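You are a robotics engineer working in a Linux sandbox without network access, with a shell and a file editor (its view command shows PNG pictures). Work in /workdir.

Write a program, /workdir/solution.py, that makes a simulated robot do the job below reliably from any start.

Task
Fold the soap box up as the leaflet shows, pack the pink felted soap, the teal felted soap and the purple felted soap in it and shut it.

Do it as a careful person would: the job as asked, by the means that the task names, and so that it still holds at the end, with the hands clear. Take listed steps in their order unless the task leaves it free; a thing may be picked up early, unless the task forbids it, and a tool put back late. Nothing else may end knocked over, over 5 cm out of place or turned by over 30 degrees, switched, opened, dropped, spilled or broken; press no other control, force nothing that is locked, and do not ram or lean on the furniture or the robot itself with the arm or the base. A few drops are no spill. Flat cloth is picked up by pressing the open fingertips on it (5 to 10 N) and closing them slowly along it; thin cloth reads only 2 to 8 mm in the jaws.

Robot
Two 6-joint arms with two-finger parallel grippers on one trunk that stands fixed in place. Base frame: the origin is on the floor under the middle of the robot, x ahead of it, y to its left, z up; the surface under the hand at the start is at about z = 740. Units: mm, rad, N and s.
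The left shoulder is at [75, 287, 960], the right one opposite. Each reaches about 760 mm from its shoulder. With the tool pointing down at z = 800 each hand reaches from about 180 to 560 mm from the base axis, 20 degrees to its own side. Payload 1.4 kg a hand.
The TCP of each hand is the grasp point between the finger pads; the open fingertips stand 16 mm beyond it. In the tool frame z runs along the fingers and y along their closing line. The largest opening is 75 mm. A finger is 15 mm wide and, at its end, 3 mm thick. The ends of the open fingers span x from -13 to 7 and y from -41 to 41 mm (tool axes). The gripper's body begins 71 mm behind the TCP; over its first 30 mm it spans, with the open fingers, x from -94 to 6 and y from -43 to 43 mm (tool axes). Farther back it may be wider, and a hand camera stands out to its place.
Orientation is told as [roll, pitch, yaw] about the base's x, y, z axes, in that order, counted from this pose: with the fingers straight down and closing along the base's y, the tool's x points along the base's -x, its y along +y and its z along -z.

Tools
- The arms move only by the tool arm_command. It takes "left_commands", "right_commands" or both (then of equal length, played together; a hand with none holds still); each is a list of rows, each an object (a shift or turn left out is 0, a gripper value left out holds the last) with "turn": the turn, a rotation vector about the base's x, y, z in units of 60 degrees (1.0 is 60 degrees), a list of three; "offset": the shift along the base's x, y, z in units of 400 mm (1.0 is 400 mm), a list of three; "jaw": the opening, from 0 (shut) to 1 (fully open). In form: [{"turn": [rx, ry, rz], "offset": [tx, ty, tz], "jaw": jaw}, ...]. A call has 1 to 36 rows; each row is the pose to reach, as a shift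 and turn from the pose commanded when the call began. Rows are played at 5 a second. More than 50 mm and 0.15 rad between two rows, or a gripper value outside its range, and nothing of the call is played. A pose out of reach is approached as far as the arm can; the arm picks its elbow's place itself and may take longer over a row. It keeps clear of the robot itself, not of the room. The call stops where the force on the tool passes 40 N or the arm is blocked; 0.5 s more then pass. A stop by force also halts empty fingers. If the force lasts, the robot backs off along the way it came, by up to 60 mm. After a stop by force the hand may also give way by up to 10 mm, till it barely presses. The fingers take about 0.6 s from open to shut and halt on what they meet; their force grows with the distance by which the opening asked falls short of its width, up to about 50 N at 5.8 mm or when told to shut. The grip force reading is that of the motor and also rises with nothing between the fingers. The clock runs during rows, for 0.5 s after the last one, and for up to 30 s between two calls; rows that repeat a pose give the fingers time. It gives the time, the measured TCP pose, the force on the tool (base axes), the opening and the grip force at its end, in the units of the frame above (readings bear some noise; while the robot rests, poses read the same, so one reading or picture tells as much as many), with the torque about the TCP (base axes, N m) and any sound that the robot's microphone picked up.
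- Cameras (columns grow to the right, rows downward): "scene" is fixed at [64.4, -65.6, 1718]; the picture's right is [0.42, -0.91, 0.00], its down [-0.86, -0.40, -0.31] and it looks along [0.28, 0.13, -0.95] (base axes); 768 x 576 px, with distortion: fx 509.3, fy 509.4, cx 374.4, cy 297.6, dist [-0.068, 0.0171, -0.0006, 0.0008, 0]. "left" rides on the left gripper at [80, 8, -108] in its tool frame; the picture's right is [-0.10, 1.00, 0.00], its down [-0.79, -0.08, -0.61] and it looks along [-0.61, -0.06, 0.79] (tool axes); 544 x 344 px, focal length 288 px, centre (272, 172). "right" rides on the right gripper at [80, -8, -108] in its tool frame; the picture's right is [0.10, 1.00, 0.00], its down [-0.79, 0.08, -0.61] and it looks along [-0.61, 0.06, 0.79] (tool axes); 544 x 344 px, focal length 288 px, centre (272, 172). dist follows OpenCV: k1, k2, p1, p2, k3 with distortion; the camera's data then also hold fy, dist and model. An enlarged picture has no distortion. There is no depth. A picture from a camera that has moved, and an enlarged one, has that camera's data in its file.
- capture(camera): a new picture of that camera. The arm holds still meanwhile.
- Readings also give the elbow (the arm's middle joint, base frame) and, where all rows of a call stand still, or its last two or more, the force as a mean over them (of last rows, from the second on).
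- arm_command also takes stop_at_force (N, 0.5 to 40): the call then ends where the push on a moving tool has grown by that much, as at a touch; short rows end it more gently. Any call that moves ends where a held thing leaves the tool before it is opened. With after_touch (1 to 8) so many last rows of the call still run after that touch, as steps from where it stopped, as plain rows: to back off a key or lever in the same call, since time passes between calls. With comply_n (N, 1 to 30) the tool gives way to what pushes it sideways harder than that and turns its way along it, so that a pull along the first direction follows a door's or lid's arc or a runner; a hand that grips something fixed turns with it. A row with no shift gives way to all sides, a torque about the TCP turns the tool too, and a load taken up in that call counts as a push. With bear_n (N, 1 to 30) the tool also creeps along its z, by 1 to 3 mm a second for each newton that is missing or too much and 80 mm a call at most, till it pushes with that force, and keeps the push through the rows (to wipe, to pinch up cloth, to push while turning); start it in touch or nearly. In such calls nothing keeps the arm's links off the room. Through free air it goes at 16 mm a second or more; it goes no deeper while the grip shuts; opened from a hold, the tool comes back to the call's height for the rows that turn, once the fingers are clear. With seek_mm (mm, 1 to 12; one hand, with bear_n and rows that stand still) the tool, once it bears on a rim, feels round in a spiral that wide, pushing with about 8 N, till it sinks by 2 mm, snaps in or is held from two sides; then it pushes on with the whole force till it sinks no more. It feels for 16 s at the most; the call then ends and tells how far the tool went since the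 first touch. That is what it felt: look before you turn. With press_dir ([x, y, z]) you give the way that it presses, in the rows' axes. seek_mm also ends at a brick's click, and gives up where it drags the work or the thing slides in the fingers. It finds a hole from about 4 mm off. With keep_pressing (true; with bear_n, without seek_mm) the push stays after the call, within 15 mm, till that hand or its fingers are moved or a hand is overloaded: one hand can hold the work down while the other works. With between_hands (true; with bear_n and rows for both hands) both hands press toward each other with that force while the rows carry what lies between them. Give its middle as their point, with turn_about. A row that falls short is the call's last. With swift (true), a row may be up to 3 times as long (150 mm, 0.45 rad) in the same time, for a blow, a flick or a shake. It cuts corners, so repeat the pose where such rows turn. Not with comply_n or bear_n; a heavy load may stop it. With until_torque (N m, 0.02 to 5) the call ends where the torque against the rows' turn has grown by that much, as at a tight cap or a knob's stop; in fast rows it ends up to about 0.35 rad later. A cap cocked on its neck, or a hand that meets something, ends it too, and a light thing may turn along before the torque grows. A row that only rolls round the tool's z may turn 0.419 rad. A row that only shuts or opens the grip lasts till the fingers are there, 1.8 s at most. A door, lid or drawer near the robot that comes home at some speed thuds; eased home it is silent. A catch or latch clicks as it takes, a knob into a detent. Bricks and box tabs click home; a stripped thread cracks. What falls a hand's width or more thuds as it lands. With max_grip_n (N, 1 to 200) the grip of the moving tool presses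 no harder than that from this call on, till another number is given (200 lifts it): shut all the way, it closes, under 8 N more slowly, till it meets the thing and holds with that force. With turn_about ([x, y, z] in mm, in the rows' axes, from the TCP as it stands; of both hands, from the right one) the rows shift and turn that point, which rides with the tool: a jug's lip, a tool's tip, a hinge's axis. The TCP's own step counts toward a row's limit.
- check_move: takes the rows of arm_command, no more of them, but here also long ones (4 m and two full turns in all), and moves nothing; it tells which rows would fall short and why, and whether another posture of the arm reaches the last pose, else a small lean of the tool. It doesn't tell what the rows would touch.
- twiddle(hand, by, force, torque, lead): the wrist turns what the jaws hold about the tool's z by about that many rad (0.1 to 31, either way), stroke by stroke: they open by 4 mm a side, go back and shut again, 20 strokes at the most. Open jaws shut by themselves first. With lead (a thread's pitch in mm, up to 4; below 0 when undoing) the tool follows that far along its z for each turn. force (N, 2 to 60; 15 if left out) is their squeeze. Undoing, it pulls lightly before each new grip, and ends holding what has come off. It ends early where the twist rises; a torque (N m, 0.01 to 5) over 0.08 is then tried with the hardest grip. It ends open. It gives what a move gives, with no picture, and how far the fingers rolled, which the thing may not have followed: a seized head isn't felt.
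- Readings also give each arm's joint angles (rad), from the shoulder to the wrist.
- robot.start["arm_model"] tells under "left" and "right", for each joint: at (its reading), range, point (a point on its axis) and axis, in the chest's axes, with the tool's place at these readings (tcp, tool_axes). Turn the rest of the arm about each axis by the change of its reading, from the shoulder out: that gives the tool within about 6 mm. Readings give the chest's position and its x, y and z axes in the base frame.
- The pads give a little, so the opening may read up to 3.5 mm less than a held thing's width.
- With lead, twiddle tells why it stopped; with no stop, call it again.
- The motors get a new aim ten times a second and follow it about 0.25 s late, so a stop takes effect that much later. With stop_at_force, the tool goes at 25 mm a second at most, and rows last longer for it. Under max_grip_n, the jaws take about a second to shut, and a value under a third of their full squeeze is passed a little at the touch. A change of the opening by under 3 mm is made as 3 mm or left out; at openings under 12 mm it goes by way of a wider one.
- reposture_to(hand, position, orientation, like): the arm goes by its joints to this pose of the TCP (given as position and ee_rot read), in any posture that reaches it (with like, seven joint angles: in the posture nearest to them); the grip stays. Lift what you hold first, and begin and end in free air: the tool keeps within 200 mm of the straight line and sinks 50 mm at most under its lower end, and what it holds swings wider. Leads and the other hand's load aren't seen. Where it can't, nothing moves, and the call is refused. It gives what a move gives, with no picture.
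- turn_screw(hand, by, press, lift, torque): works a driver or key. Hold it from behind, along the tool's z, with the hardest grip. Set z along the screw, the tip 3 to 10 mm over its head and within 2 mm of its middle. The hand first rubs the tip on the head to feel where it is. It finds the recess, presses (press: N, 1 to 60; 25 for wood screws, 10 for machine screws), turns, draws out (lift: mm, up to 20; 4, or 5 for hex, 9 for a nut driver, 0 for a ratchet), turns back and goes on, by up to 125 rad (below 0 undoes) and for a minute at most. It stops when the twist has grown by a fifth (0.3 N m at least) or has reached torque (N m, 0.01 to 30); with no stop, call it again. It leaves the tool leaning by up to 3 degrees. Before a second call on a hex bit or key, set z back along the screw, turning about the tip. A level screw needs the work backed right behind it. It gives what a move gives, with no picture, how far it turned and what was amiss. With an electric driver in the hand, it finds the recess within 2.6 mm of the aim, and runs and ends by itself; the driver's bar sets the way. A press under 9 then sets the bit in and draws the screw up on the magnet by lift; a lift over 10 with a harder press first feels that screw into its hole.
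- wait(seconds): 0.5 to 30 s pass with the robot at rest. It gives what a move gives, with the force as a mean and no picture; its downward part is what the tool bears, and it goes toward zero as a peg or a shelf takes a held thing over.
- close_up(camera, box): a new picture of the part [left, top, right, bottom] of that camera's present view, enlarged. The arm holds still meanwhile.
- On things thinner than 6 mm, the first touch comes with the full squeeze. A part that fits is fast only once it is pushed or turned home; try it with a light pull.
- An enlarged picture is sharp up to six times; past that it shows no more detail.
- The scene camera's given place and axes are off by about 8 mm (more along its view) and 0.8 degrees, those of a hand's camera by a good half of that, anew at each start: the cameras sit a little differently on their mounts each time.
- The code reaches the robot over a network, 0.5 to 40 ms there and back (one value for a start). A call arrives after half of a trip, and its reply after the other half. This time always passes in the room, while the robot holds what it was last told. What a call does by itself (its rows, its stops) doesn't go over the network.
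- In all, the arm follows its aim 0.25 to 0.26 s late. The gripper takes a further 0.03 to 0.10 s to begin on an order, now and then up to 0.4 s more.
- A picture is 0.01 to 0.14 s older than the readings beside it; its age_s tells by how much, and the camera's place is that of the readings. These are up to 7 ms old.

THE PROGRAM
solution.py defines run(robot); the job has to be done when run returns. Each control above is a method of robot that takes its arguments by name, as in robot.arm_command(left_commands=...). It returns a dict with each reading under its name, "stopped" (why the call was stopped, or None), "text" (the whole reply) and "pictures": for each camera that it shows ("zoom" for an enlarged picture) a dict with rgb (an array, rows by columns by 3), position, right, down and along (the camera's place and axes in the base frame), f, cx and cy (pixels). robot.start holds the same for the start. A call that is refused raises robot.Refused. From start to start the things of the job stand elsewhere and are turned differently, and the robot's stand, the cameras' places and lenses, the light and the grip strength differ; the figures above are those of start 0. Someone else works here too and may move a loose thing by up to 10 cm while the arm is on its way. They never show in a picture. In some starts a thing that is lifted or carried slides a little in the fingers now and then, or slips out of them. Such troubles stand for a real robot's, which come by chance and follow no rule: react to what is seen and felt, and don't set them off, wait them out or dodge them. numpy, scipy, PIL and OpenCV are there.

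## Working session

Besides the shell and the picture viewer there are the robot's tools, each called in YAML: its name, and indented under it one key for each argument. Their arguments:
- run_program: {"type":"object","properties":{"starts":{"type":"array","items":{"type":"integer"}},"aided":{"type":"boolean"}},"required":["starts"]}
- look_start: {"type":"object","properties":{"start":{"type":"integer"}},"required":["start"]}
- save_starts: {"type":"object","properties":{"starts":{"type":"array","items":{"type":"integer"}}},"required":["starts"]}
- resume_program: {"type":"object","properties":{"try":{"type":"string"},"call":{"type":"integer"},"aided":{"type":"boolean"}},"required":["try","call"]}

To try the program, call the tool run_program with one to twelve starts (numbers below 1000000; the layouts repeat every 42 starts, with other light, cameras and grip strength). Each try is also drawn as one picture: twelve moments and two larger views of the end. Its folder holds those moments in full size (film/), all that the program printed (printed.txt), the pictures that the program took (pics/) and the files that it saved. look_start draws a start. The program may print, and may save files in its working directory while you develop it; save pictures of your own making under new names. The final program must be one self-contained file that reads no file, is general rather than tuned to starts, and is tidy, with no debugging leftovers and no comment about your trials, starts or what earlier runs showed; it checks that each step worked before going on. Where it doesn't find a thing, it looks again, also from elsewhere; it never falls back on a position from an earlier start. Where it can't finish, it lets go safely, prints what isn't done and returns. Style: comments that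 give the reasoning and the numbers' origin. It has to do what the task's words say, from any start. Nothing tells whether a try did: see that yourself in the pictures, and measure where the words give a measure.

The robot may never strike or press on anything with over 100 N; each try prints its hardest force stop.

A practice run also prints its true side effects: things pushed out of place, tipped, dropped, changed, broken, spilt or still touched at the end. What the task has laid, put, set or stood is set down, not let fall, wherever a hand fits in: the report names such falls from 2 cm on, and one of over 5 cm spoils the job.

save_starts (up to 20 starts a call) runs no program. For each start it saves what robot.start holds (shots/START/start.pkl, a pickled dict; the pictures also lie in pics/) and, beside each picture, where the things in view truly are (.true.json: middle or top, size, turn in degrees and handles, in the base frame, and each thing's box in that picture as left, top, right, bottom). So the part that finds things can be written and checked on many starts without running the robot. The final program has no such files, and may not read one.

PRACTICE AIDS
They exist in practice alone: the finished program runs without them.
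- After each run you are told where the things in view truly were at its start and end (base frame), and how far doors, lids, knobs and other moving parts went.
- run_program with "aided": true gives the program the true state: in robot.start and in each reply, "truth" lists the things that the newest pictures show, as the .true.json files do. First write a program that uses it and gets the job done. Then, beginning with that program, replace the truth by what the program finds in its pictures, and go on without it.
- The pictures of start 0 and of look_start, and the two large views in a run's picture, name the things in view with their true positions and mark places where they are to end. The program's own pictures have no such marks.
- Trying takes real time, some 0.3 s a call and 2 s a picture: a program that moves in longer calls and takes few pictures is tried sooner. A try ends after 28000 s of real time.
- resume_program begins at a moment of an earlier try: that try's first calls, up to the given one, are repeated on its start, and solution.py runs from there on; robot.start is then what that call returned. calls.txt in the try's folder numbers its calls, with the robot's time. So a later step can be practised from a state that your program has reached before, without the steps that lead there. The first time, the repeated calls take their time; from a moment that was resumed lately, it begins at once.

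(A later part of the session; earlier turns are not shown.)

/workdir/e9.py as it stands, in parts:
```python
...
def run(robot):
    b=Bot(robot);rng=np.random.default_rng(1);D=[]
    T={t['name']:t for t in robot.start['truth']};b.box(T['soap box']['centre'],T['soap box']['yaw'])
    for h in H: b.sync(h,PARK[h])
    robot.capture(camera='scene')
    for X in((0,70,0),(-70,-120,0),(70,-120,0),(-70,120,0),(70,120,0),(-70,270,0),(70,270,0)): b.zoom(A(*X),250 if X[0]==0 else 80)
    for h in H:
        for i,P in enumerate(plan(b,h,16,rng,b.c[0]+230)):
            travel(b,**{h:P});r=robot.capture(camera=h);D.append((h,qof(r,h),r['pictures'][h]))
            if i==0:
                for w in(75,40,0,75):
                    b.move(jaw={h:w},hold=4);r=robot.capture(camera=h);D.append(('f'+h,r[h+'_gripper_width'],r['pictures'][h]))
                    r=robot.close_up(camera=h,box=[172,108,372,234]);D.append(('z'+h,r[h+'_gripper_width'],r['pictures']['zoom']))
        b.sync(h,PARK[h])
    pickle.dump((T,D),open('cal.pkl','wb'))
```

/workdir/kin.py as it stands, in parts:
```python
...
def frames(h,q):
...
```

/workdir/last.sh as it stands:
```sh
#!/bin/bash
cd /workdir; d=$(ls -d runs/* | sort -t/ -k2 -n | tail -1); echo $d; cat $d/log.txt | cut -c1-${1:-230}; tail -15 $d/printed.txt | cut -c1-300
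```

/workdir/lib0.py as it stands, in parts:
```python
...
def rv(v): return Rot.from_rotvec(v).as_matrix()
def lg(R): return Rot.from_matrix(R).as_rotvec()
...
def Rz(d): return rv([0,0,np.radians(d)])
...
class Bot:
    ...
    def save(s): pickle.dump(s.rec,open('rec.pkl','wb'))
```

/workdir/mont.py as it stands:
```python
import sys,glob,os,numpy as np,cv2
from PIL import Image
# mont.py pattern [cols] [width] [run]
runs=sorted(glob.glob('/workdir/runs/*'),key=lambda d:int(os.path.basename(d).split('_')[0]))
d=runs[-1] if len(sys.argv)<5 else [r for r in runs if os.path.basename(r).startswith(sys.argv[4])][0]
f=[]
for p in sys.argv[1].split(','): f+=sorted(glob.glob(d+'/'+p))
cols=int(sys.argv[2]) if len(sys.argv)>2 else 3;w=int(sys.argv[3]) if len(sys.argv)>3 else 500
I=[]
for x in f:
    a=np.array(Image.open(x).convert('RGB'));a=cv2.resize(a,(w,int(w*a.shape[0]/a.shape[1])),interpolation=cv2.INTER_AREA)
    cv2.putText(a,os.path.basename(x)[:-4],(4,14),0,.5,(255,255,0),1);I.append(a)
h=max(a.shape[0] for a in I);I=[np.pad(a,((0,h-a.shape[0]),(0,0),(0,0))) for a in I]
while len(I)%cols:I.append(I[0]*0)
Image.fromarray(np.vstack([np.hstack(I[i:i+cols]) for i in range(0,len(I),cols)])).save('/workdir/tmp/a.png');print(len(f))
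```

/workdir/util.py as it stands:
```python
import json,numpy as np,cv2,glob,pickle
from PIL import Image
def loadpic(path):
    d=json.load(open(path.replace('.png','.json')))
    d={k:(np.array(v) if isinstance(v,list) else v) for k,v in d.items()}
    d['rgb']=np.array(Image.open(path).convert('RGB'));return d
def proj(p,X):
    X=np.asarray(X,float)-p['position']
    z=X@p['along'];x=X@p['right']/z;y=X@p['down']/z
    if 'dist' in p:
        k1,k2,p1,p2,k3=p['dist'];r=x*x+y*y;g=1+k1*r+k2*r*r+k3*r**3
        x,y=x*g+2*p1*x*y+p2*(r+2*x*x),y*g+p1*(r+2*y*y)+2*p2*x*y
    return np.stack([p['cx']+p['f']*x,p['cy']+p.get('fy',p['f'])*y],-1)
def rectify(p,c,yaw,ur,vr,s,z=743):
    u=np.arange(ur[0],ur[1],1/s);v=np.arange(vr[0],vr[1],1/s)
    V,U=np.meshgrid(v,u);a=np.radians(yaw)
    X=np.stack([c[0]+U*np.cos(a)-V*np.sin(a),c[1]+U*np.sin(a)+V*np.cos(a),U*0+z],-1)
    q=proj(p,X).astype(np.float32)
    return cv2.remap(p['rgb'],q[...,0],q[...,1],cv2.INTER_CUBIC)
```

View /workdir/tmp/a.png

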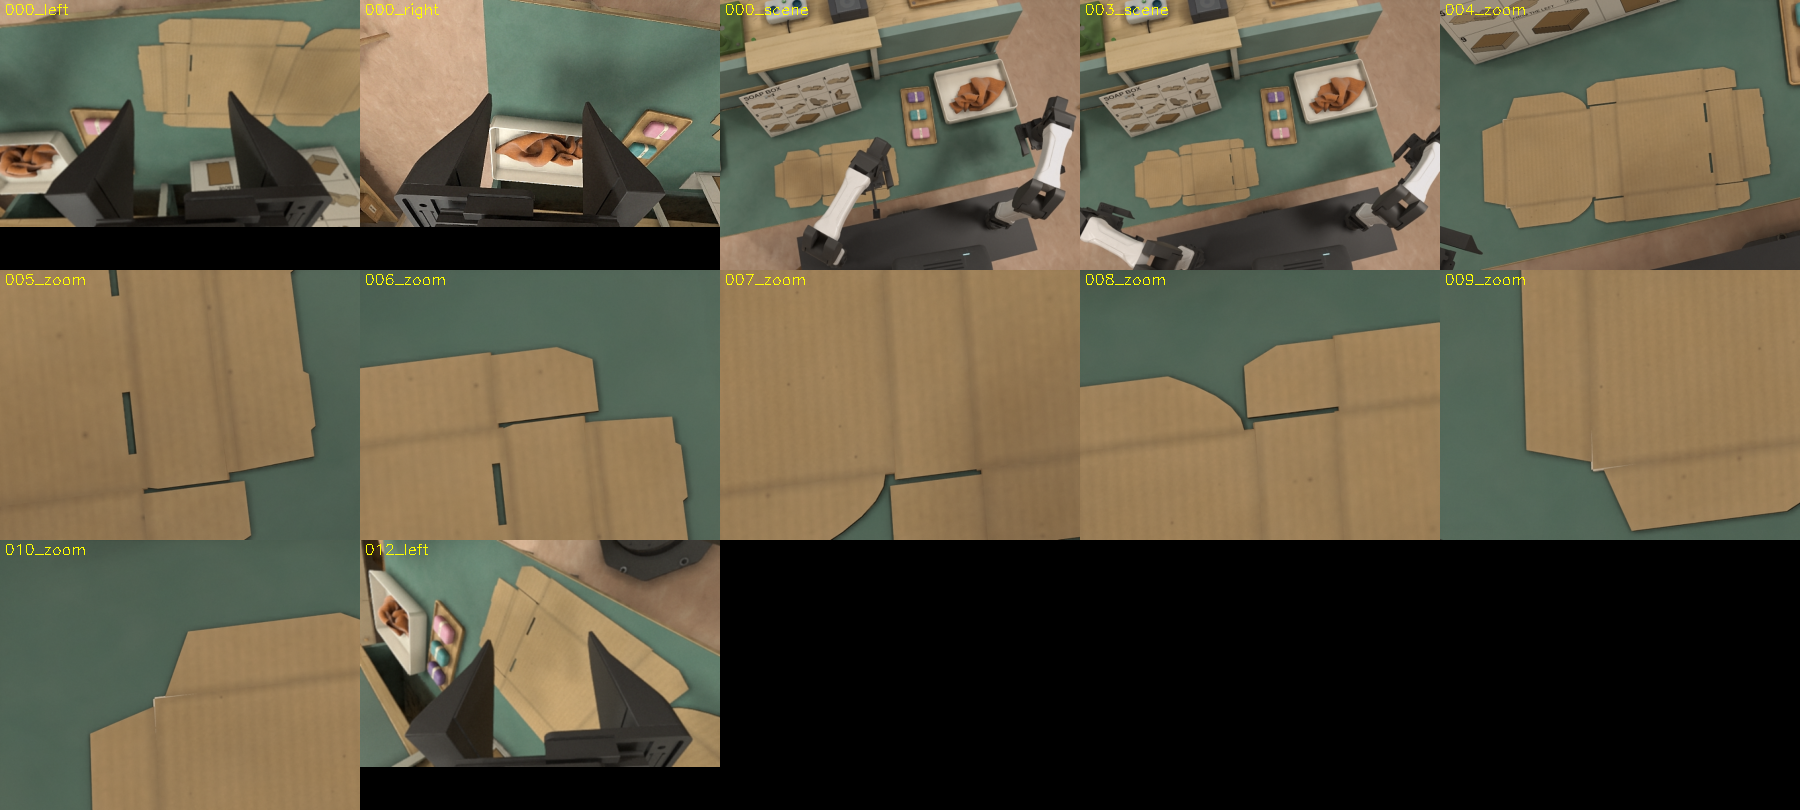

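```bash
cd /workdir; sed -i "s/qof(r,h)/qof(b.last,h)/; s/r\[h+'_gripper_width'\]/b.width(h)/g" e9.py; cp e9.py solution.py
```

```text
(no output)
```

run_program:
  starts: [25]
  aided: true

```text
start 25: the program ran to its end; ended at 172 s after 103 calls; force stops 0; side effects: none; picture: runs/018_start25/film.png
truly, at the start (base frame, mm): soap box middle [388.0, 188.0, 741.0], turned -5.0 degrees; pink felted soap middle [485.0, -131.0, 755.0], turned -97.0 degrees; soap box inside top [388.0, 190.0, 743.0], turned -5.0 degrees; teal felted soap middle [569.0, -140.0, 755.0], turned -97.0 degrees; purple felted soap middle [654.0, -150.0, 755.0], turned -97.0 degrees; soap box left front ear middle [268.0, 87.0, 741.0], turned to -0.0 degrees (shut 90.0, open 0.0); soap box left side middle [278.0, 199.0, 741.0], turned to 0.0 degrees (shut 90.0, open 0.0); soap box front wall middle [377.0, 79.0, 741.0], turned to -0.0 degrees (shut 90.0, open 0.0); soap box wall top middle [375.0, 52.0, 741.0], turned to -0.0 degrees (shut 90.0, open 0.0); soap box inner wall middle [372.0, 26.0, 741.0], turned to 0.0 degrees (shut 90.0, open 0.0); soap box left back ear middle [289.0, 308.0, 741.0], turned to 0.0 degrees (shut 90.0, open 0.0); soap box right front ear middle [487.0, 66.0, 741.0], turned to -0.0 degrees (shut 90.0, open 0.0); soap box back wall middle [398.0, 298.0, 741.0], turned to -0.0 degrees (shut 90.0, open 0.0); soap box right side middle [497.0, 178.0, 741.0], turned to 0.0 degrees (shut 90.0, open 0.0); soap box right back ear middle [508.0, 287.0, 741.0], turned to 0.0 degrees (shut 90.0, open 0.0); soap box left lid wing middle [309.0, 415.0, 741.0], turned to 0.0 degrees (shut 90.0, open 0.0)
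truly, at the end (base frame, mm): soap box middle [388.0, 188.0, 741.0], turned -5.0 degrees; pink felted soap middle [485.0, -131.0, 755.0], turned -97.0 degrees; soap box inside top [388.0, 190.0, 743.0], turned -5.0 degrees; teal felted soap middle [569.0, -140.0, 755.0], turned -97.0 degrees; purple felted soap middle [654.0, -150.0, 755.0], turned -97.0 degrees; soap box left lid wing middle [309.0, 415.0, 741.0], turned to 0.0 degrees (shut 90.0, open 0.0); soap box left back ear middle [289.0, 308.0, 741.0], turned to 0.0 degrees (shut 90.0, open 0.0); soap box lid flap middle [418.0, 503.0, 741.0], turned to 0.0 degrees (shut 90.0, open 0.0); soap box lid middle [408.0, 403.0, 741.0], turned to 0.0 degrees (shut 90.0, open 0.0); soap box back wall middle [398.0, 298.0, 741.0], turned to -0.0 degrees (shut 90.0, open 0.0); soap box left side middle [278.0, 199.0, 741.0], turned to 0.0 degrees (shut 90.0, open 0.0); soap box right lid wing middle [508.0, 396.0, 741.0], turned to 0.0 degrees (shut 90.0, open 0.0); soap box right back ear middle [508.0, 287.0, 741.0], turned to 0.0 degrees (shut 90.0, open 0.0)
truly, parts that move: soap box left front ear turns from 90 (shut) to 0 (open) degrees: -0 at the start, -0 to -0 on the way, -0 at the end; soap box left side turns from 90 (shut) to 0 (open) degrees: 0 at the start, 0 to 0 on the way, 0 at the end; soap box front wall turns from 90 (shut) to 0 (open) degrees: -0 at the start, -0 to -0 on the way, -0 at the end; soap box wall top turns from 90 (shut) to 0 (open) degrees: -0 at the start, -0 to -0 on the way, -0 at the end; soap box inner wall turns from 90 (shut) to 0 (open) degrees: 0 at the start, 0 to 0 on the way, 0 at the end; soap box left back ear turns from 90 (shut) to 0 (open) degrees: 0 at the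 start, 0 to 0 on the way, 0 at the end; soap box right front ear turns from 90 (shut) to 0 (open) degrees: -0 at the start, -0 to -0 on the way, -0 at the end; soap box back wall turns from 90 (shut) to 0 (open) degrees: -0 at the start, -0 to -0 on the way, -0 at the end
```

```bash
cd /workdir; ./last.sh; python3 mont.py 'pics/0[1-9]*left.png,pics/0[1-9]*right.png,pics/1*right.png,pics/01[2-9]*zoom.png,pics/02*zoom.png' 6 300
```

```text
runs/018_start25
44cat: runs/018_start25/log.txt: No such file or directory
```

View /workdir/tmp/a.png

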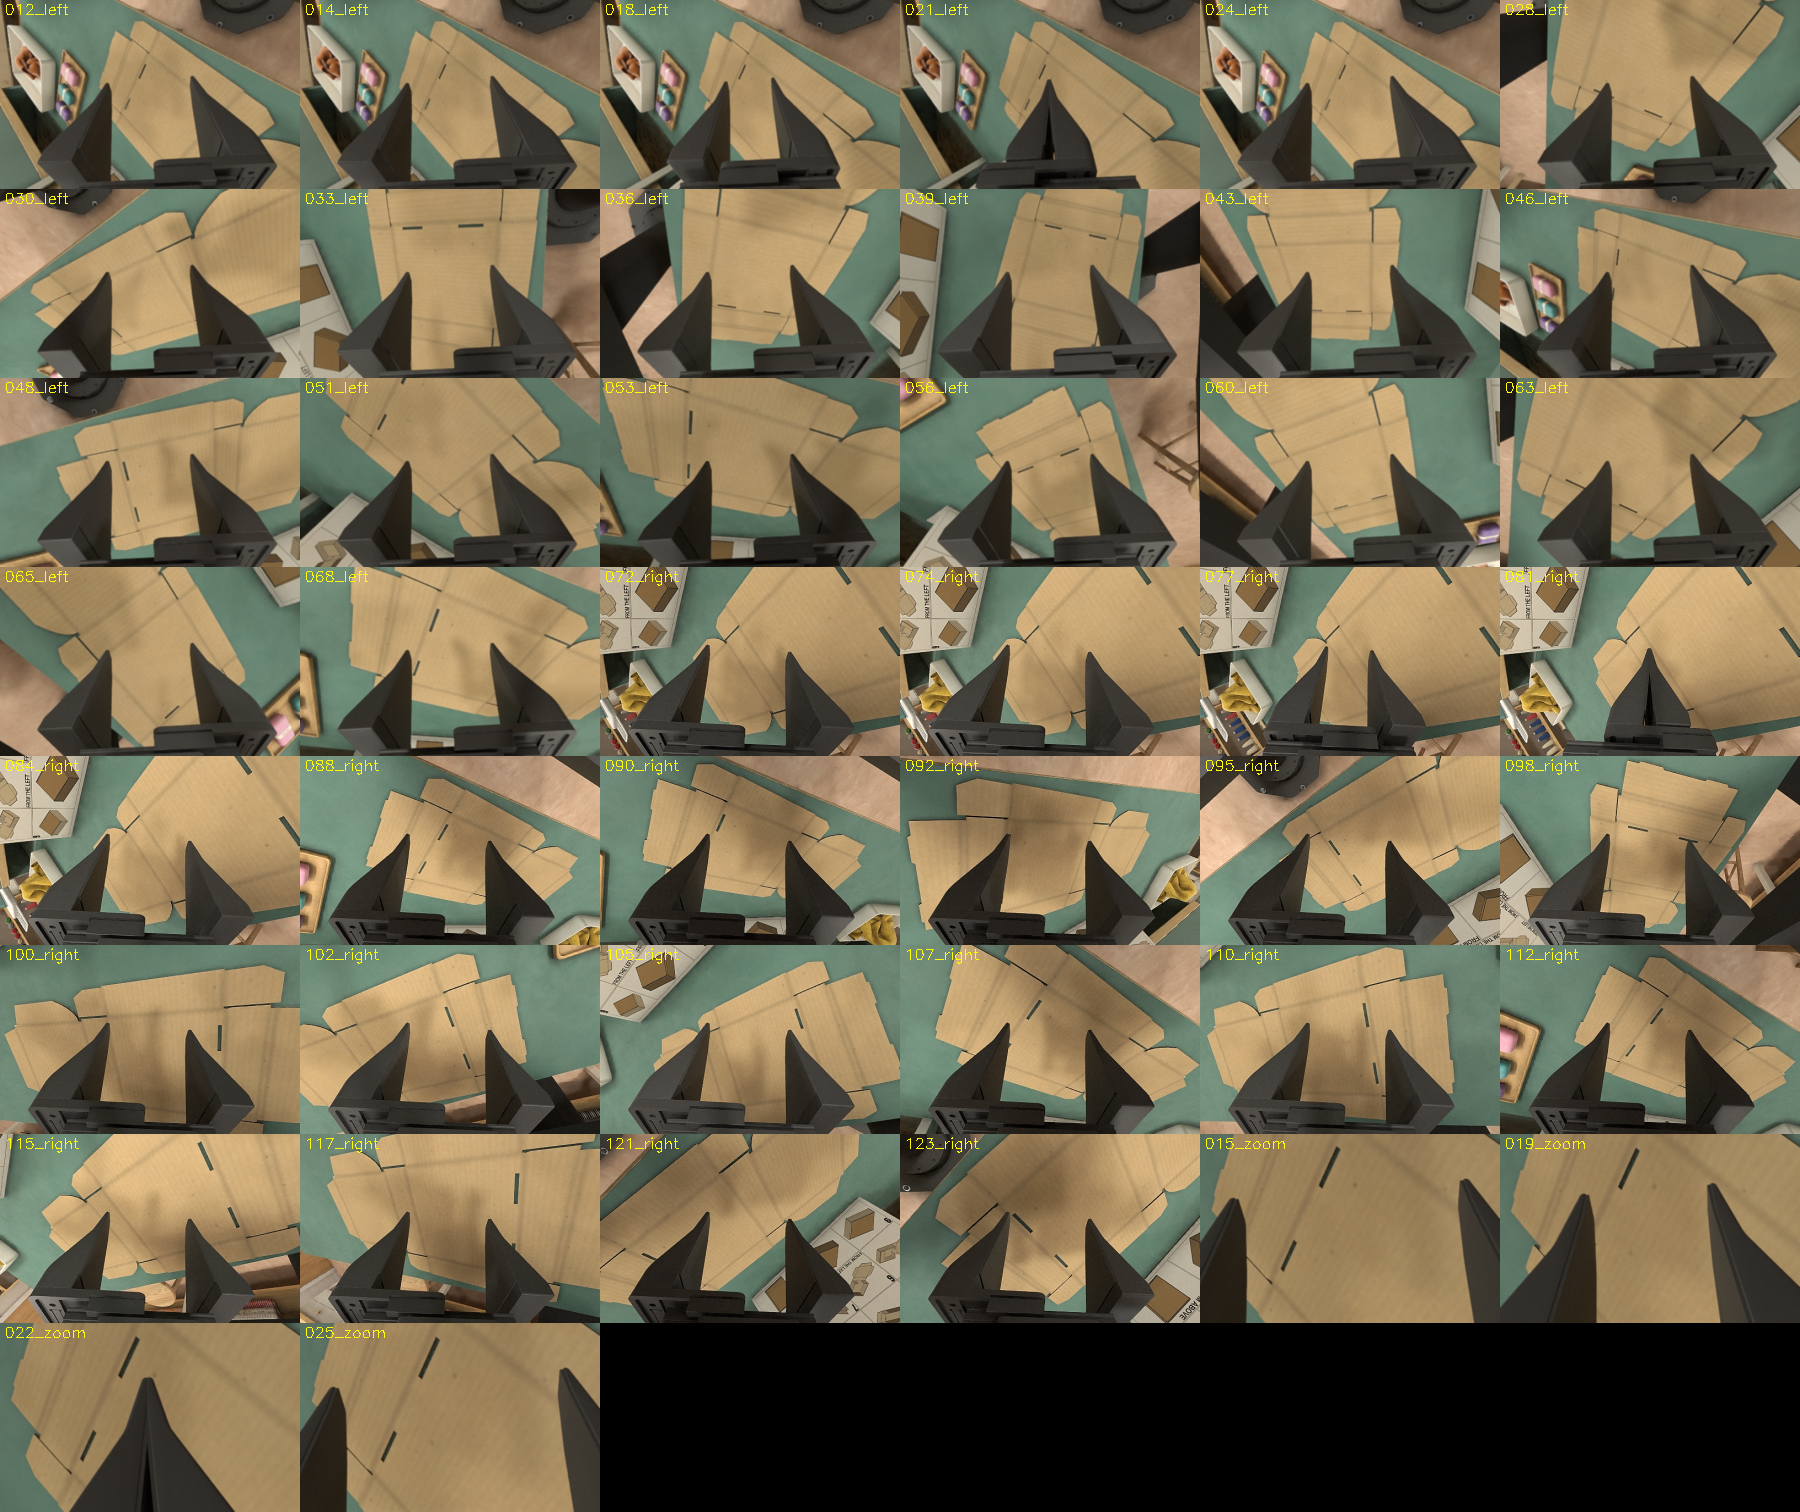

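```bash
cd /workdir; cat > card.py <<'E'
import numpy as np,cv2
from lib0 import rv,lg,Rz
TH=2.7
def both(half): return half+[(-u,v) for u,v in half[::-1]]
def mirror(p): return [(-u,v) for u,v in p[::-1]]
SIDE=[(86.5,-83.2),(133.5,-83.2),(133.5,83.2),(86.5,83.2)]
FEAR=[(89.5,-83.2),(89.5,-142.5),(121.5,-142.5),(131,-123),(131,-83.2)]
BEAR=[(89.5,83.2),(131,83.2),(131,118),(121,137),(89.5,137)]
WING=[(82,139),(91,140.5),(100,145),(108,153),(115,165),(120.5,181),(120.5,273),(82,288)]
# name: parent, point on hinge, axis (positive = fold up), outline
PAN={'base':(None,None,None,both([(86.5,-86.5),(86.5,86.5)])),
 'front':('base',(0,-86.5),(-1,0),both([(88,-133.5),(88,-86.5)])),
 'top':('front',(0,-133.5),(-1,0),both([(84,-140.5),(84,-133.5)])),
 'inner':('top',(0,-140.5),(-1,0),both([(31,-185),(32,-188),(63,-188),(64,-185),(80.5,-185),(84,-140.5)])),
 'back':('base',(0,86.5),(1,0),both([(86,86.5),(86,133.5)])),
 'lid':('back',(0,133.5),(1,0),both([(82,133.5),(82,297)])),
 'flap':('lid',(0,297),(1,0),both([(77,297),(66,334)]))}
for n,s in(('far',1),('near',-1)):
    m=(lambda p:p) if s>0 else mirror
    PAN[n]=('base',(86.5*s,0),(0,-s),m(SIDE));PAN[n+'F']=(n,(0,-83.2),(-1,0),m(FEAR));PAN[n+'B']=(n,(0,83.2),(1,0),m(BEAR));PAN[n+'W']=('lid',(82*s,0),(0,-s),m(WING))
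SLOT=[(29,-82),(29,-77.3),(66,-77.3),(66,-82)]
NAMES={'near':'left side','far':'right side','nearF':'left front ear','farF':'right front ear','nearB':'left back ear','farB':'right back ear','front':'front wall','top':'wall top','inner':'inner wall','back':'back wall','lid':'lid','flap':'lid flap','nearW':'left lid wing','farW':'right lid wing'}
def frames_(ang):
    T={'base':(np.eye(3),np.zeros(3))}
    for n,(par,o,ax,_) in PAN.items():
        if par:
            R=rv(np.array([*ax,0])*np.radians(ang.get(n,0)));o=np.array([*o,TH/2]);Rp,tp=T[par];T[n]=(Rp@R,Rp@(o-R@o)+tp)
    return T
E
cat > v1.py <<'E'
from util import *;from card import *
d='runs/018_start25/pics/'
out=[]
for f,(u0,u1,v0,v1) in (('005',(-145,-10,-200,-60)),('007',(-145,-10,60,200)),('009',(-145,-10,200,340)),('006',(10,145,-200,-60)),('008',(10,145,60,200)),('010',(10,145,200,340))):
    p=loadpic(d+f+'_zoom.png');s=4
    import sys
    c=[388+float(sys.argv[1]),188+float(sys.argv[2])]
    im=rectify(p,c,-5+float(sys.argv[3]),(u0,u1),(v0,v1),s).copy()
    for n,(_,_,_,P) in PAN.items():
        for q in P: cv2.circle(im,(int((q[1]-v0)*s),int((q[0]-u0)*s)),2,(255,0,0),-1)
    out.append(im)
Image.fromarray(np.vstack([np.hstack(out[:3]),np.hstack(out[3:])])).save('tmp/a.png')
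E
cat > fit0.py <<'E'
from util import *;from card import *
from scipy.ndimage import map_coordinates as mc, gaussian_filter as gf
from scipy.optimize import least_squares
def outline():
    # free edges of the flat blank: sample points, outward normals, segment id
    X=[];N=[];I=[];polys={n:np.array(P[3],np.float32) for n,P in PAN.items()}
    L=list(polys.items())+[('slot',np.array(SLOT,np.float32)),('slot',np.array(mirror(SLOT),np.float32))]
    for n,P in L:
        for i in range(len(P)):
            a,b=P[i],P[(i+1)%len(P)];l=np.linalg.norm(b-a);t=(b-a)/l;nn=np.array([t[1],-t[0]])
            for s in np.arange(2,l-1.9,2.5):
                x=a+t*s
                if n=='slot' or all(cv2.pointPolygonTest(Q,tuple(map(float,x+nn*k)),False)<0 for Q in polys.values() for k in(1,4)):
                    X.append([*x,TH]);N.append([*nn,0]);I.append((n,i,s/l))
    return np.array(X),np.array(N),I
OX,ON,OI=outline()
def feat(p):
    a=p['rgb'].astype(np.float32);return gf(a[...,0]-a[...,1],.7),gf(a.mean(2),.7)
def project(p,R,t,X):
    Y=X@R.T+t;return np.c_[p['cx']+p['f']*Y[:,0]/Y[:,2],p['cy']+p['f']*Y[:,1]/Y[:,2]]
def camRt(p,c,yaw):
    C=np.array([p['right'],p['down'],p['along']]);U,_,V=np.linalg.svd(C);C=U@V
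    return C@Rz(yaw),C@(np.array([*c,740])-p['position'])
def match(p,F,R,t,rng):
    q=project(p,R,t,OX);T=np.c_[-ON[:,1],ON[:,0],ON[:,2]];tq=project(p,R,t,OX+T)-q;n=np.c_[tq[:,1],-tq[:,0]];n/=np.linalg.norm(n,axis=1)[:,None]
    n*=np.sign(((project(p,R,t,OX+ON)-q)*n).sum(1))[:,None]
    s=np.arange(-rng-2,rng+2.01,.5);P=q[:,None]+n[:,None]*s[None,:,None]
    f=mc(F[0],[P[...,1],P[...,0]],order=1,cval=np.nan);g=f[:,:-4]-f[:,4:]
    g=np.where((f[:,4:]<-3)&(f[:,:-4]>8),g,g*.2);g=np.nan_to_num(g)
    k=g[:,1:-1].argmax(1)+1;i=np.arange(len(k));a,b,c=g[i,k-1],g[i,k],g[i,k+1]
    d=s[k+2]+.5*np.clip((a-c)/(2*(a-2*b+c)-1e-9),-1,1)
    ok=(b>18)&((OX@R.T+t)[:,2]>30)
    return q+n*d[:,None],n,ok
def fit(p,R,t,ranges=(20,12,8,4,3,3),faceing=True):
    F=feat(p)
    for rng in ranges:
        m,n,ok=match(p,F,R,t,rng)
        cam=-R.T@t;X=OX.copy();X[((cam-OX)*ON).sum(1)>0,2]=ZF
        def res(x): return ((project(p,rv(x[:3])@R,t+x[3:]*100,X[ok])-m[ok])*n[ok]).sum(1)
        x=least_squares(res,np.zeros(6),loss='cauchy',f_scale=max(.4,rng/8)).x;r=res(x);R,t=rv(x[:3])@R,t+x[3:]*100
    sc=((project(p,R,t,OX+ON)-project(p,R,t,OX))*n).sum(1)
    return R,t,ok,r,-r/sc[ok]
ZF=2.
if __name__=='__main__':
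    T,D=pickle.load(open('runs/018_start25/cal.pkl','rb'));out=[];E={};ims=[]
    for h,q,p in D:
        if h[0] in'fz':continue
        p={k:np.array(v) if isinstance(v,list) else v for k,v in p.items()}
        R0_,t0=camRt(p,[388,188],-5);R,t,ok,r,mm=fit(p,R0_,t0)
        print(h,ok.sum(),np.median(abs(r)).round(2),(np.abs(r)<1).mean().round(2),(-R.T@t+R0_.T@t0),np.degrees(lg(R.T@R0_)))
        out.append((h,q,p,R,t))
        for i,e in zip(np.where(ok)[0],mm):
            if abs(e)<4:E.setdefault(i,[]).append(e)
    pickle.dump((out,E),open('tmp/fit.pkl','wb'))
E
python3 fit0.py
```

```text
left 288 0.18 0.96 [-4.8 -3.2 -2.3] [ 0.3 -1.   1.8]
left 249 0.24 0.99 [-8.2  0.8 -1.9] [-0.4 -1.8  2.2]
left 313 0.21 0.93 [-7.  -2.7 -3. ] [-0.5 -1.5  1.8]
left 155 0.2 0.95 [10.2 -2.1  9.4] [-0.1  1.8  1.8]
left 243 0.22 0.93 [-7.3  1.6 -1.2] [-0.7 -1.4  2.1]
left 215 0.17 1.0 [-2.  -0.9  3.6] [ 0.  -0.2  1.2]
left 287 0.23 0.93 [-5.1  4.3 -0.9] [-0.6 -1.3  2.1]
left 303 0.21 0.94 [-5.4 -4.2 -2.8] [ 0.3 -1.3  1.7]
left 316 0.25 0.97 [-4.9 -1.7 -3.8] [-0.4 -1.7  1.8]
left 283 0.25 0.92 [-3.2 -4.9 -0.1] [-0.1 -0.6  1.6]
left 308 0.15 0.94 [-4.2 -3.9 -1.9] [-0.3 -1.1  1.9]
left 311 0.23 0.97 [ 3.1 -3.8  0.1] [-0.2 -0.3  1.9]
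left 289 0.19 0.93 [-4.4  3.  -0.2] [-0.8 -1.1  1.6]
left 264 0.25 0.95 [-8.2  1.2 -1.4] [-0.4 -1.6  2.1]
left 224 0.17 0.91 [-12.1   5.3  -2.9] [-1.7 -2.5  1.2]
left 325 0.18 0.91 [-3.7 -4.8 -1.9] [-0.1 -1.2  1.7]
right 298 0.22 0.86 [ 2.6 -4.5  2.7] [ 0.1 -0.3  2.4]
right 475 0.18 0.95 [-10.   -5.7  -2.2] [ 1.8 -1.6  2.3]
right 501 0.21 0.93 [-8.4 -6.4 -2.4] [ 1.8 -1.6  2. ]
right 421 0.24 0.97 [-11.2  -7.6  -1.5] [ 1.8 -2.4  2. ]
right 330 0.23 0.95 [-12.6   0.7   1.2] [ 1.5 -1.8  2.1]
right 337 0.22 0.97 [ 1.2 -4.2 -0.2] [ 1.6 -1.   2.4]
right 347 0.26 0.95 [5.3 0.7 4.6] [ 0.5 -0.4  2.2]
right 370 0.24 0.97 [4.6 3.3 3.3] [ 0.9 -0.2  2.4]
right 375 0.24 0.96 [ 0.4 -2.1  4.7] [-0.2 -0.4  2. ]
right 462 0.24 0.92 [-9.5 -5.8 -2.6] [ 1.6 -1.3  2.4]
right 457 0.24 0.98 [ 3.6 -1.5  6.8] [ 0.3 -0.5  2.2]
right 451 0.2 0.97 [-9.4 -5.4 -2.1] [ 1.9 -1.4  2.4]
right 382 0.23 0.85 [ 7.  -1.9  1.4] [ 0.9 -0.6  2.4]
right 351 0.23 0.95 [3.4 1.3 4.6] [ 0.6 -1.1  2.5]
right 272 0.1 0.97 [-13.8  -0.6  -0.6] [ 0.7 -1.9  2. ]
right 254 0.26 0.89 [-13.6   0.8   5.2] [ 0.9 -2.   2. ]
```

```bash
cd /workdir; cat > fit1.py <<'E'
from fit0 import *;from kin import *
np.set_printoptions(precision=2,suppress=True,linewidth=200)
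out,E=pickle.load(open('tmp/fit.pkl','rb'))
S={}
for i,e in E.items():
    n,k,s=OI[i];S.setdefault((n,k),[]).extend((s,x) for x in e)
for (n,k),l in S.items():
    l=np.array(l)
    if len(l)<15 : continue
    P=np.array(PAN[n][3] if n in PAN else SLOT)
    print(n,P[k],P[(k+1)%len(P)],len(l),np.array([np.median(l[(l[:,0]>=a)&(l[:,0]<=a+.34),1]) if ((l[:,0]>=a)&(l[:,0]<=a+.34)).any() else np.nan for a in(0,.33,.66)]))
E
python3 fit1.py | sort
cat > fit2.py <<'E'
from fit0 import *;from kin import *
np.set_printoptions(precision=2,suppress=True,linewidth=200)
out,E=pickle.load(open('tmp/fit.pkl','rb'))
M=[0,1.5,1.0,.5,.4,.9];COM=[[0,0,0],[0,0,132],[120,0,60],[40,0,-30],[0,0,-30],[-40,0,-90]]
def grav(h,q):
    F=frames(h,q);tau=np.zeros(6)
    for i in range(1,6):
        J=jac(h,q,F[i][0]+F[i][1]@COM[i]);tau[:i+1]+=-9.81*M[i]*J[2,:i+1]/1000
    return tau
for h in('left','right'):
    D=[d for d in out if d[0]==h]
    def res(x,mode):
        r=[]
        for _,q,p,R,t in D:
            p0,R0_=fk(h,q);C=np.array([p['right'],p['down'],p['along']]).T;mR=R0_.T@C;mp=R0_.T@(p['position']-p0)
            p1,R1=fk(h,q+np.radians(x[:6]+(x[12:18]*grav(h,q) if mode else 0)))
            cp=p1+R1@(mp+x[6:9]);cR=R1@rv(np.radians(x[9:12]))@mR
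            # error of the tip as seen in the box frame
            tipc=cR.T@(p1+R1@[0,0,16]-cp);tip=Rz(-5)@R.T@(tipc-t)+[388,188,740]
            r.append(np.r_[tip-(p1+R1@[0,0,16]),np.degrees(lg(Rz(-5)@R.T@cR.T))*3])
        return np.r_[np.ravel(r),x[:6]/2,x[6:9]/4,x[9:12]/.5,x[12:]/2]
    for mode in(0,1):
        x=least_squares(res,np.zeros(18),args=(mode,),loss='soft_l1').x;r=res(x,mode)[:-18].reshape(-1,6)/[1,1,1,3,3,3]
        print(h,mode,x[:6],x[6:9],x[9:12],x[12:],'\n  rms',r.std(0))
    print(np.c_[r,np.degrees([d[1] for d in D]).round()])
E
python3 fit2.py
```

```text
far [133.5 -83.2] [133.5  83.2] 1491 [-0.18 -0.12 -0.2 ]
farB [121. 137.] [ 89.5 137. ] 222 [0.01 0.17 0.27]
farB [131.   83.2] [131. 118.] 322 [0.32 0.5  0.5 ]
farB [131. 118.] [121. 137.] 184 [-0.06  0.19  0.2 ]
farF [  89.5 -142.5] [ 121.5 -142.5] 234 [0.4  0.45 0.43]
farF [ 121.5 -142.5] [ 131. -123.] 153 [-0.02  0.16  0.18]
farF [ 131. -123.] [131.  -83.2] 278 [0.38 0.41 0.34]
farF [ 89.5 -83.2] [  89.5 -142.5] 29 [ nan  nan 0.13]
farW [ 82. 139.] [ 91.  140.5] 21 [0.7 0.7 nan]
farW [ 91.  140.5] [100. 145.] 48 [-0.64 -0.87 -1.32]
farW [100. 145.] [108. 153.] 54 [-2.15 -2.32   nan]
farW [108. 153.] [115. 165.] 71 [-2.51 -2.44 -2.43]
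farW [115. 165.] [120.5 181. ] 86 [-1.81 -1.06 -0.48]
farW [120.5 181. ] [120.5 273. ] 381 [0.2  0.18 0.1 ]
farW [120.5 273. ] [ 82. 288.] 108 [0.13 0.38 0.22]
flap [ 66 334] [-66 334] 544 [-0.18 -0.14 -0.01]
flap [ 77 297] [ 66 334] 116 [-0.5  -0.52 -0.62]
flap [-66 334] [-77 297] 166 [-0.71 -0.53 -0.42]
inner [  32. -188.] [  63. -188.] 211 [-0.01 -0.01 -0.03]
inner [  64. -185.] [  80.5 -185. ] 123 [ 0.22  0.07 -0.07]
inner [  80.5 -185. ] [  84.  -140.5] 305 [ 0.22 -0.05 -0.28]
inner [ -31. -185.] [  31. -185.] 449 [-0.   -0.03 -0.01]
inner [ -63. -188.] [ -32. -188.] 217 [-0.1  -0.11 -0.08]
inner [ -80.5 -185. ] [ -64. -185.] 112 [-0.16 -0.1   0.09]
inner [ -84.  -140.5] [ -80.5 -185. ] 341 [-0.08  0.1   0.3 ]
lid [ 82.  133.5] [ 82. 297.] 21 [0.31  nan 0.24]
lid [ 82. 297.] [-82. 297.] 35 [-1.58   nan -1.55]
near [-133.5   83.2] [-133.5  -83.2] 1437 [-0.2  -0.04 -0.21]
nearB [-121.  137.] [-131.  118.] 141 [ 0.1   0.06 -0.13]
nearB [-131.  118.] [-131.    83.2] 236 [0.39 0.44 0.47]
nearB [-89.5 137. ] [-121.  137.] 211 [ 0.14 -0.01 -0.01]
nearF [ -89.5 -142.5] [-89.5 -83.2] 49 [0.34  nan  nan]
nearF [-121.5 -142.5] [ -89.5 -142.5] 234 [0.22 0.34 0.36]
nearF [-131.   -83.2] [-131. -123.] 283 [0.47 0.4  0.42]
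nearF [-131. -123.] [-121.5 -142.5] 147 [ 0.14  0.02 -0.05]
nearW [-100.  145.] [-91.  140.5] 51 [-1.35 -0.64 -0.42]
nearW [-108.  153.] [-100.  145.] 54 [-2.47 -2.01   nan]
nearW [-115.  165.] [-108.  153.] 72 [-1.95 -2.1  -2.29]
nearW [-120.5  181. ] [-115.  165.] 97 [-0.11 -0.78 -1.4 ]
nearW [-120.5  273. ] [-120.5  181. ] 387 [0.2  0.21 0.27]
nearW [-82. 288.] [-120.5  273. ] 114 [0.71 0.7  0.58]
slot [ 29.  -77.3] [ 66.  -77.3] 249 [0.73 0.59 0.58]
slot [ 66. -82.] [ 29. -82.] 240 [0.57 0.27 0.4 ]
top [  84.  -140.5] [  84.  -133.5] 23 [-0.24  0.1    nan]
top [ -84.  -133.5] [ -84.  -140.5] 26 [-0.01 -0.08   nan]
left 0 [-0.14 -0.78  1.57 -1.92 -0.37  1.67] [ 2.81 -0.49 -1.54] [-0.25 -0.36 -0.05] [0. 0. 0. 0. 0. 0.] 
  rms [1.68 0.66 1.57 0.21 0.68 0.17]
left 1 [-0.11 -1.22  1.   -1.95 -0.35  1.7 ] [ 2.9  -0.32 -1.43] [-0.27 -0.35 -0.06] [-0.    0.04  0.11  0.54 -0.29  0.09] 
  rms [1.89 0.72 1.47 0.19 0.6  0.17]
[[   0.42    0.5    -1.43   -0.14   -0.44    0.19  -10.     15.    126.     56.     50.      6.  ]
 [  -0.17    0.05    0.03    0.2    -0.27    0.3    21.     32.     94.     61.     92.    -44.  ]
 [   0.01   -0.74    0.04   -0.14    0.18   -0.07    8.      8.    129.     44.     91.    -21.  ]
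 [   7.22    0.08    5.26    0.61    1.82    0.26    8.      1.    142.     19.     71.     96.  ]
 [   0.51   -0.45    0.73    0.2     0.15    0.27   18.     15.    116.     50.     95.    -59.  ]
 [  -1.07   -0.06    1.27    0.09   -0.41   -0.01  -14.     22.    109.     55.     47.     86.  ]
 [   0.02    0.55    0.01   -0.03    0.13    0.16   10.     38.     74.     75.     94.    -86.  ]
 [  -0.42   -0.45   -0.84   -0.12   -0.32   -0.18   -5.     14.    117.     63.     65.      2.  ]
 [  -0.39    1.13   -0.48   -0.12    0.14    0.08   33.     31.     94.     74.     94.     23.  ]
 [  -0.32   -0.52   -0.05   -0.02    0.06   -0.2    -1.     13.    121.     42.     73.     37.  ]
 [  -0.02    0.5    -0.1     0.      0.1     0.08   17.     12.    121.     44.     90.     32.  ]
 [   1.42   -0.3    -0.22    0.3     0.2     0.05   39.     23.     98.     59.     91.    102.  ]
 [   0.58   -1.56    0.53   -0.01    0.14   -0.22    8.     23.     97.     59.     92.   -103.  ]
 [  -0.51    1.06    0.4     0.1    -0.04    0.2    16.     35.     95.     55.     92.    -42.  ]
 [  -1.4    -1.13   -1.42    0.06   -1.32   -0.05   30.     -6.    146.     18.    116.   -100.  ]
 [  -0.43   -0.51   -0.37    0.23   -0.07   -0.2    28.     23.    109.     51.     91.     49.  ]]
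right 0 [ 0.42 -0.65  1.86 -2.47  0.04 -1.87] [ 8.98  0.75 -3.36] [-0.25 -0.59 -0.12] [0. 0. 0. 0. 0. 0.] 
  rms [0.77 1.32 0.94 0.14 0.14 0.11]
right 1 [ 0.45 -2.02 -0.   -2.47  0.08 -1.84] [ 8.41  0.53 -1.33] [-0.22 -0.5  -0.11] [ 0.    0.06  0.36 -0.01  0.36  0.03] 
  rms [0.79 1.24 0.56 0.13 0.14 0.12]
[[  -0.21   -0.36    0.39   -0.03    0.09    0.14   65.     62.     47.     42.    115.    -62.  ]
 [  -0.52    0.91   -0.18   -0.04   -0.07    0.03   53.     44.     65.     68.     82.     37.  ]
 [   1.17   -0.78   -0.21    0.05   -0.07   -0.24   56.     50.     54.     71.     82.     41.  ]
 [   0.2    -0.91    0.07    0.01   -0.06    0.25   48.     45.     81.     39.     62.     49.  ]
 [   0.18   -0.95   -1.02    0.25   -0.19   -0.15   56.     54.     48.     74.     80.     98.  ]
 [  -1.18    0.71    0.89    0.07   -0.22    0.01   47.     57.     43.     76.     89.    -43.  ]
 [   0.53   -2.71    0.24    0.25    0.01   -0.1    56.     73.     29.     58.    100.   -104.  ]
 [  -1.5     0.17   -0.31    0.1    -0.02    0.01   52.     66.     30.     79.     99.    -95.  ]
 [  -0.22    0.73   -0.9    -0.23   -0.26   -0.09   64.     49.     68.     38.    124.    -84.  ]
 [  -1.21   -0.4    -0.56    0.02   -0.08   -0.     56.     62.     43.     73.     89.     35.  ]
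 [   1.18    0.34    0.25   -0.07    0.09   -0.07   58.     42.     88.     25.    108.    -97.  ]
 [  -0.76    0.88   -0.27    0.1    -0.09   -0.     53.     51.     54.     76.     87.     32.  ]
 [   0.98   -2.81   -0.19    0.08    0.     -0.06   56.     70.     26.     67.     92.    -76.  ]
 [  -0.14    1.      0.02   -0.     -0.07    0.14   54.     49.     74.     30.     88.   -102.  ]
 [  -0.15   -2.27    0.11    0.27   -0.24    0.07   63.     62.     42.     51.     94.    105.  ]
 [  -0.19    0.38    1.2    -0.05    0.31    0.01   49.     43.     90.     27.     76.    100.  ]]
```

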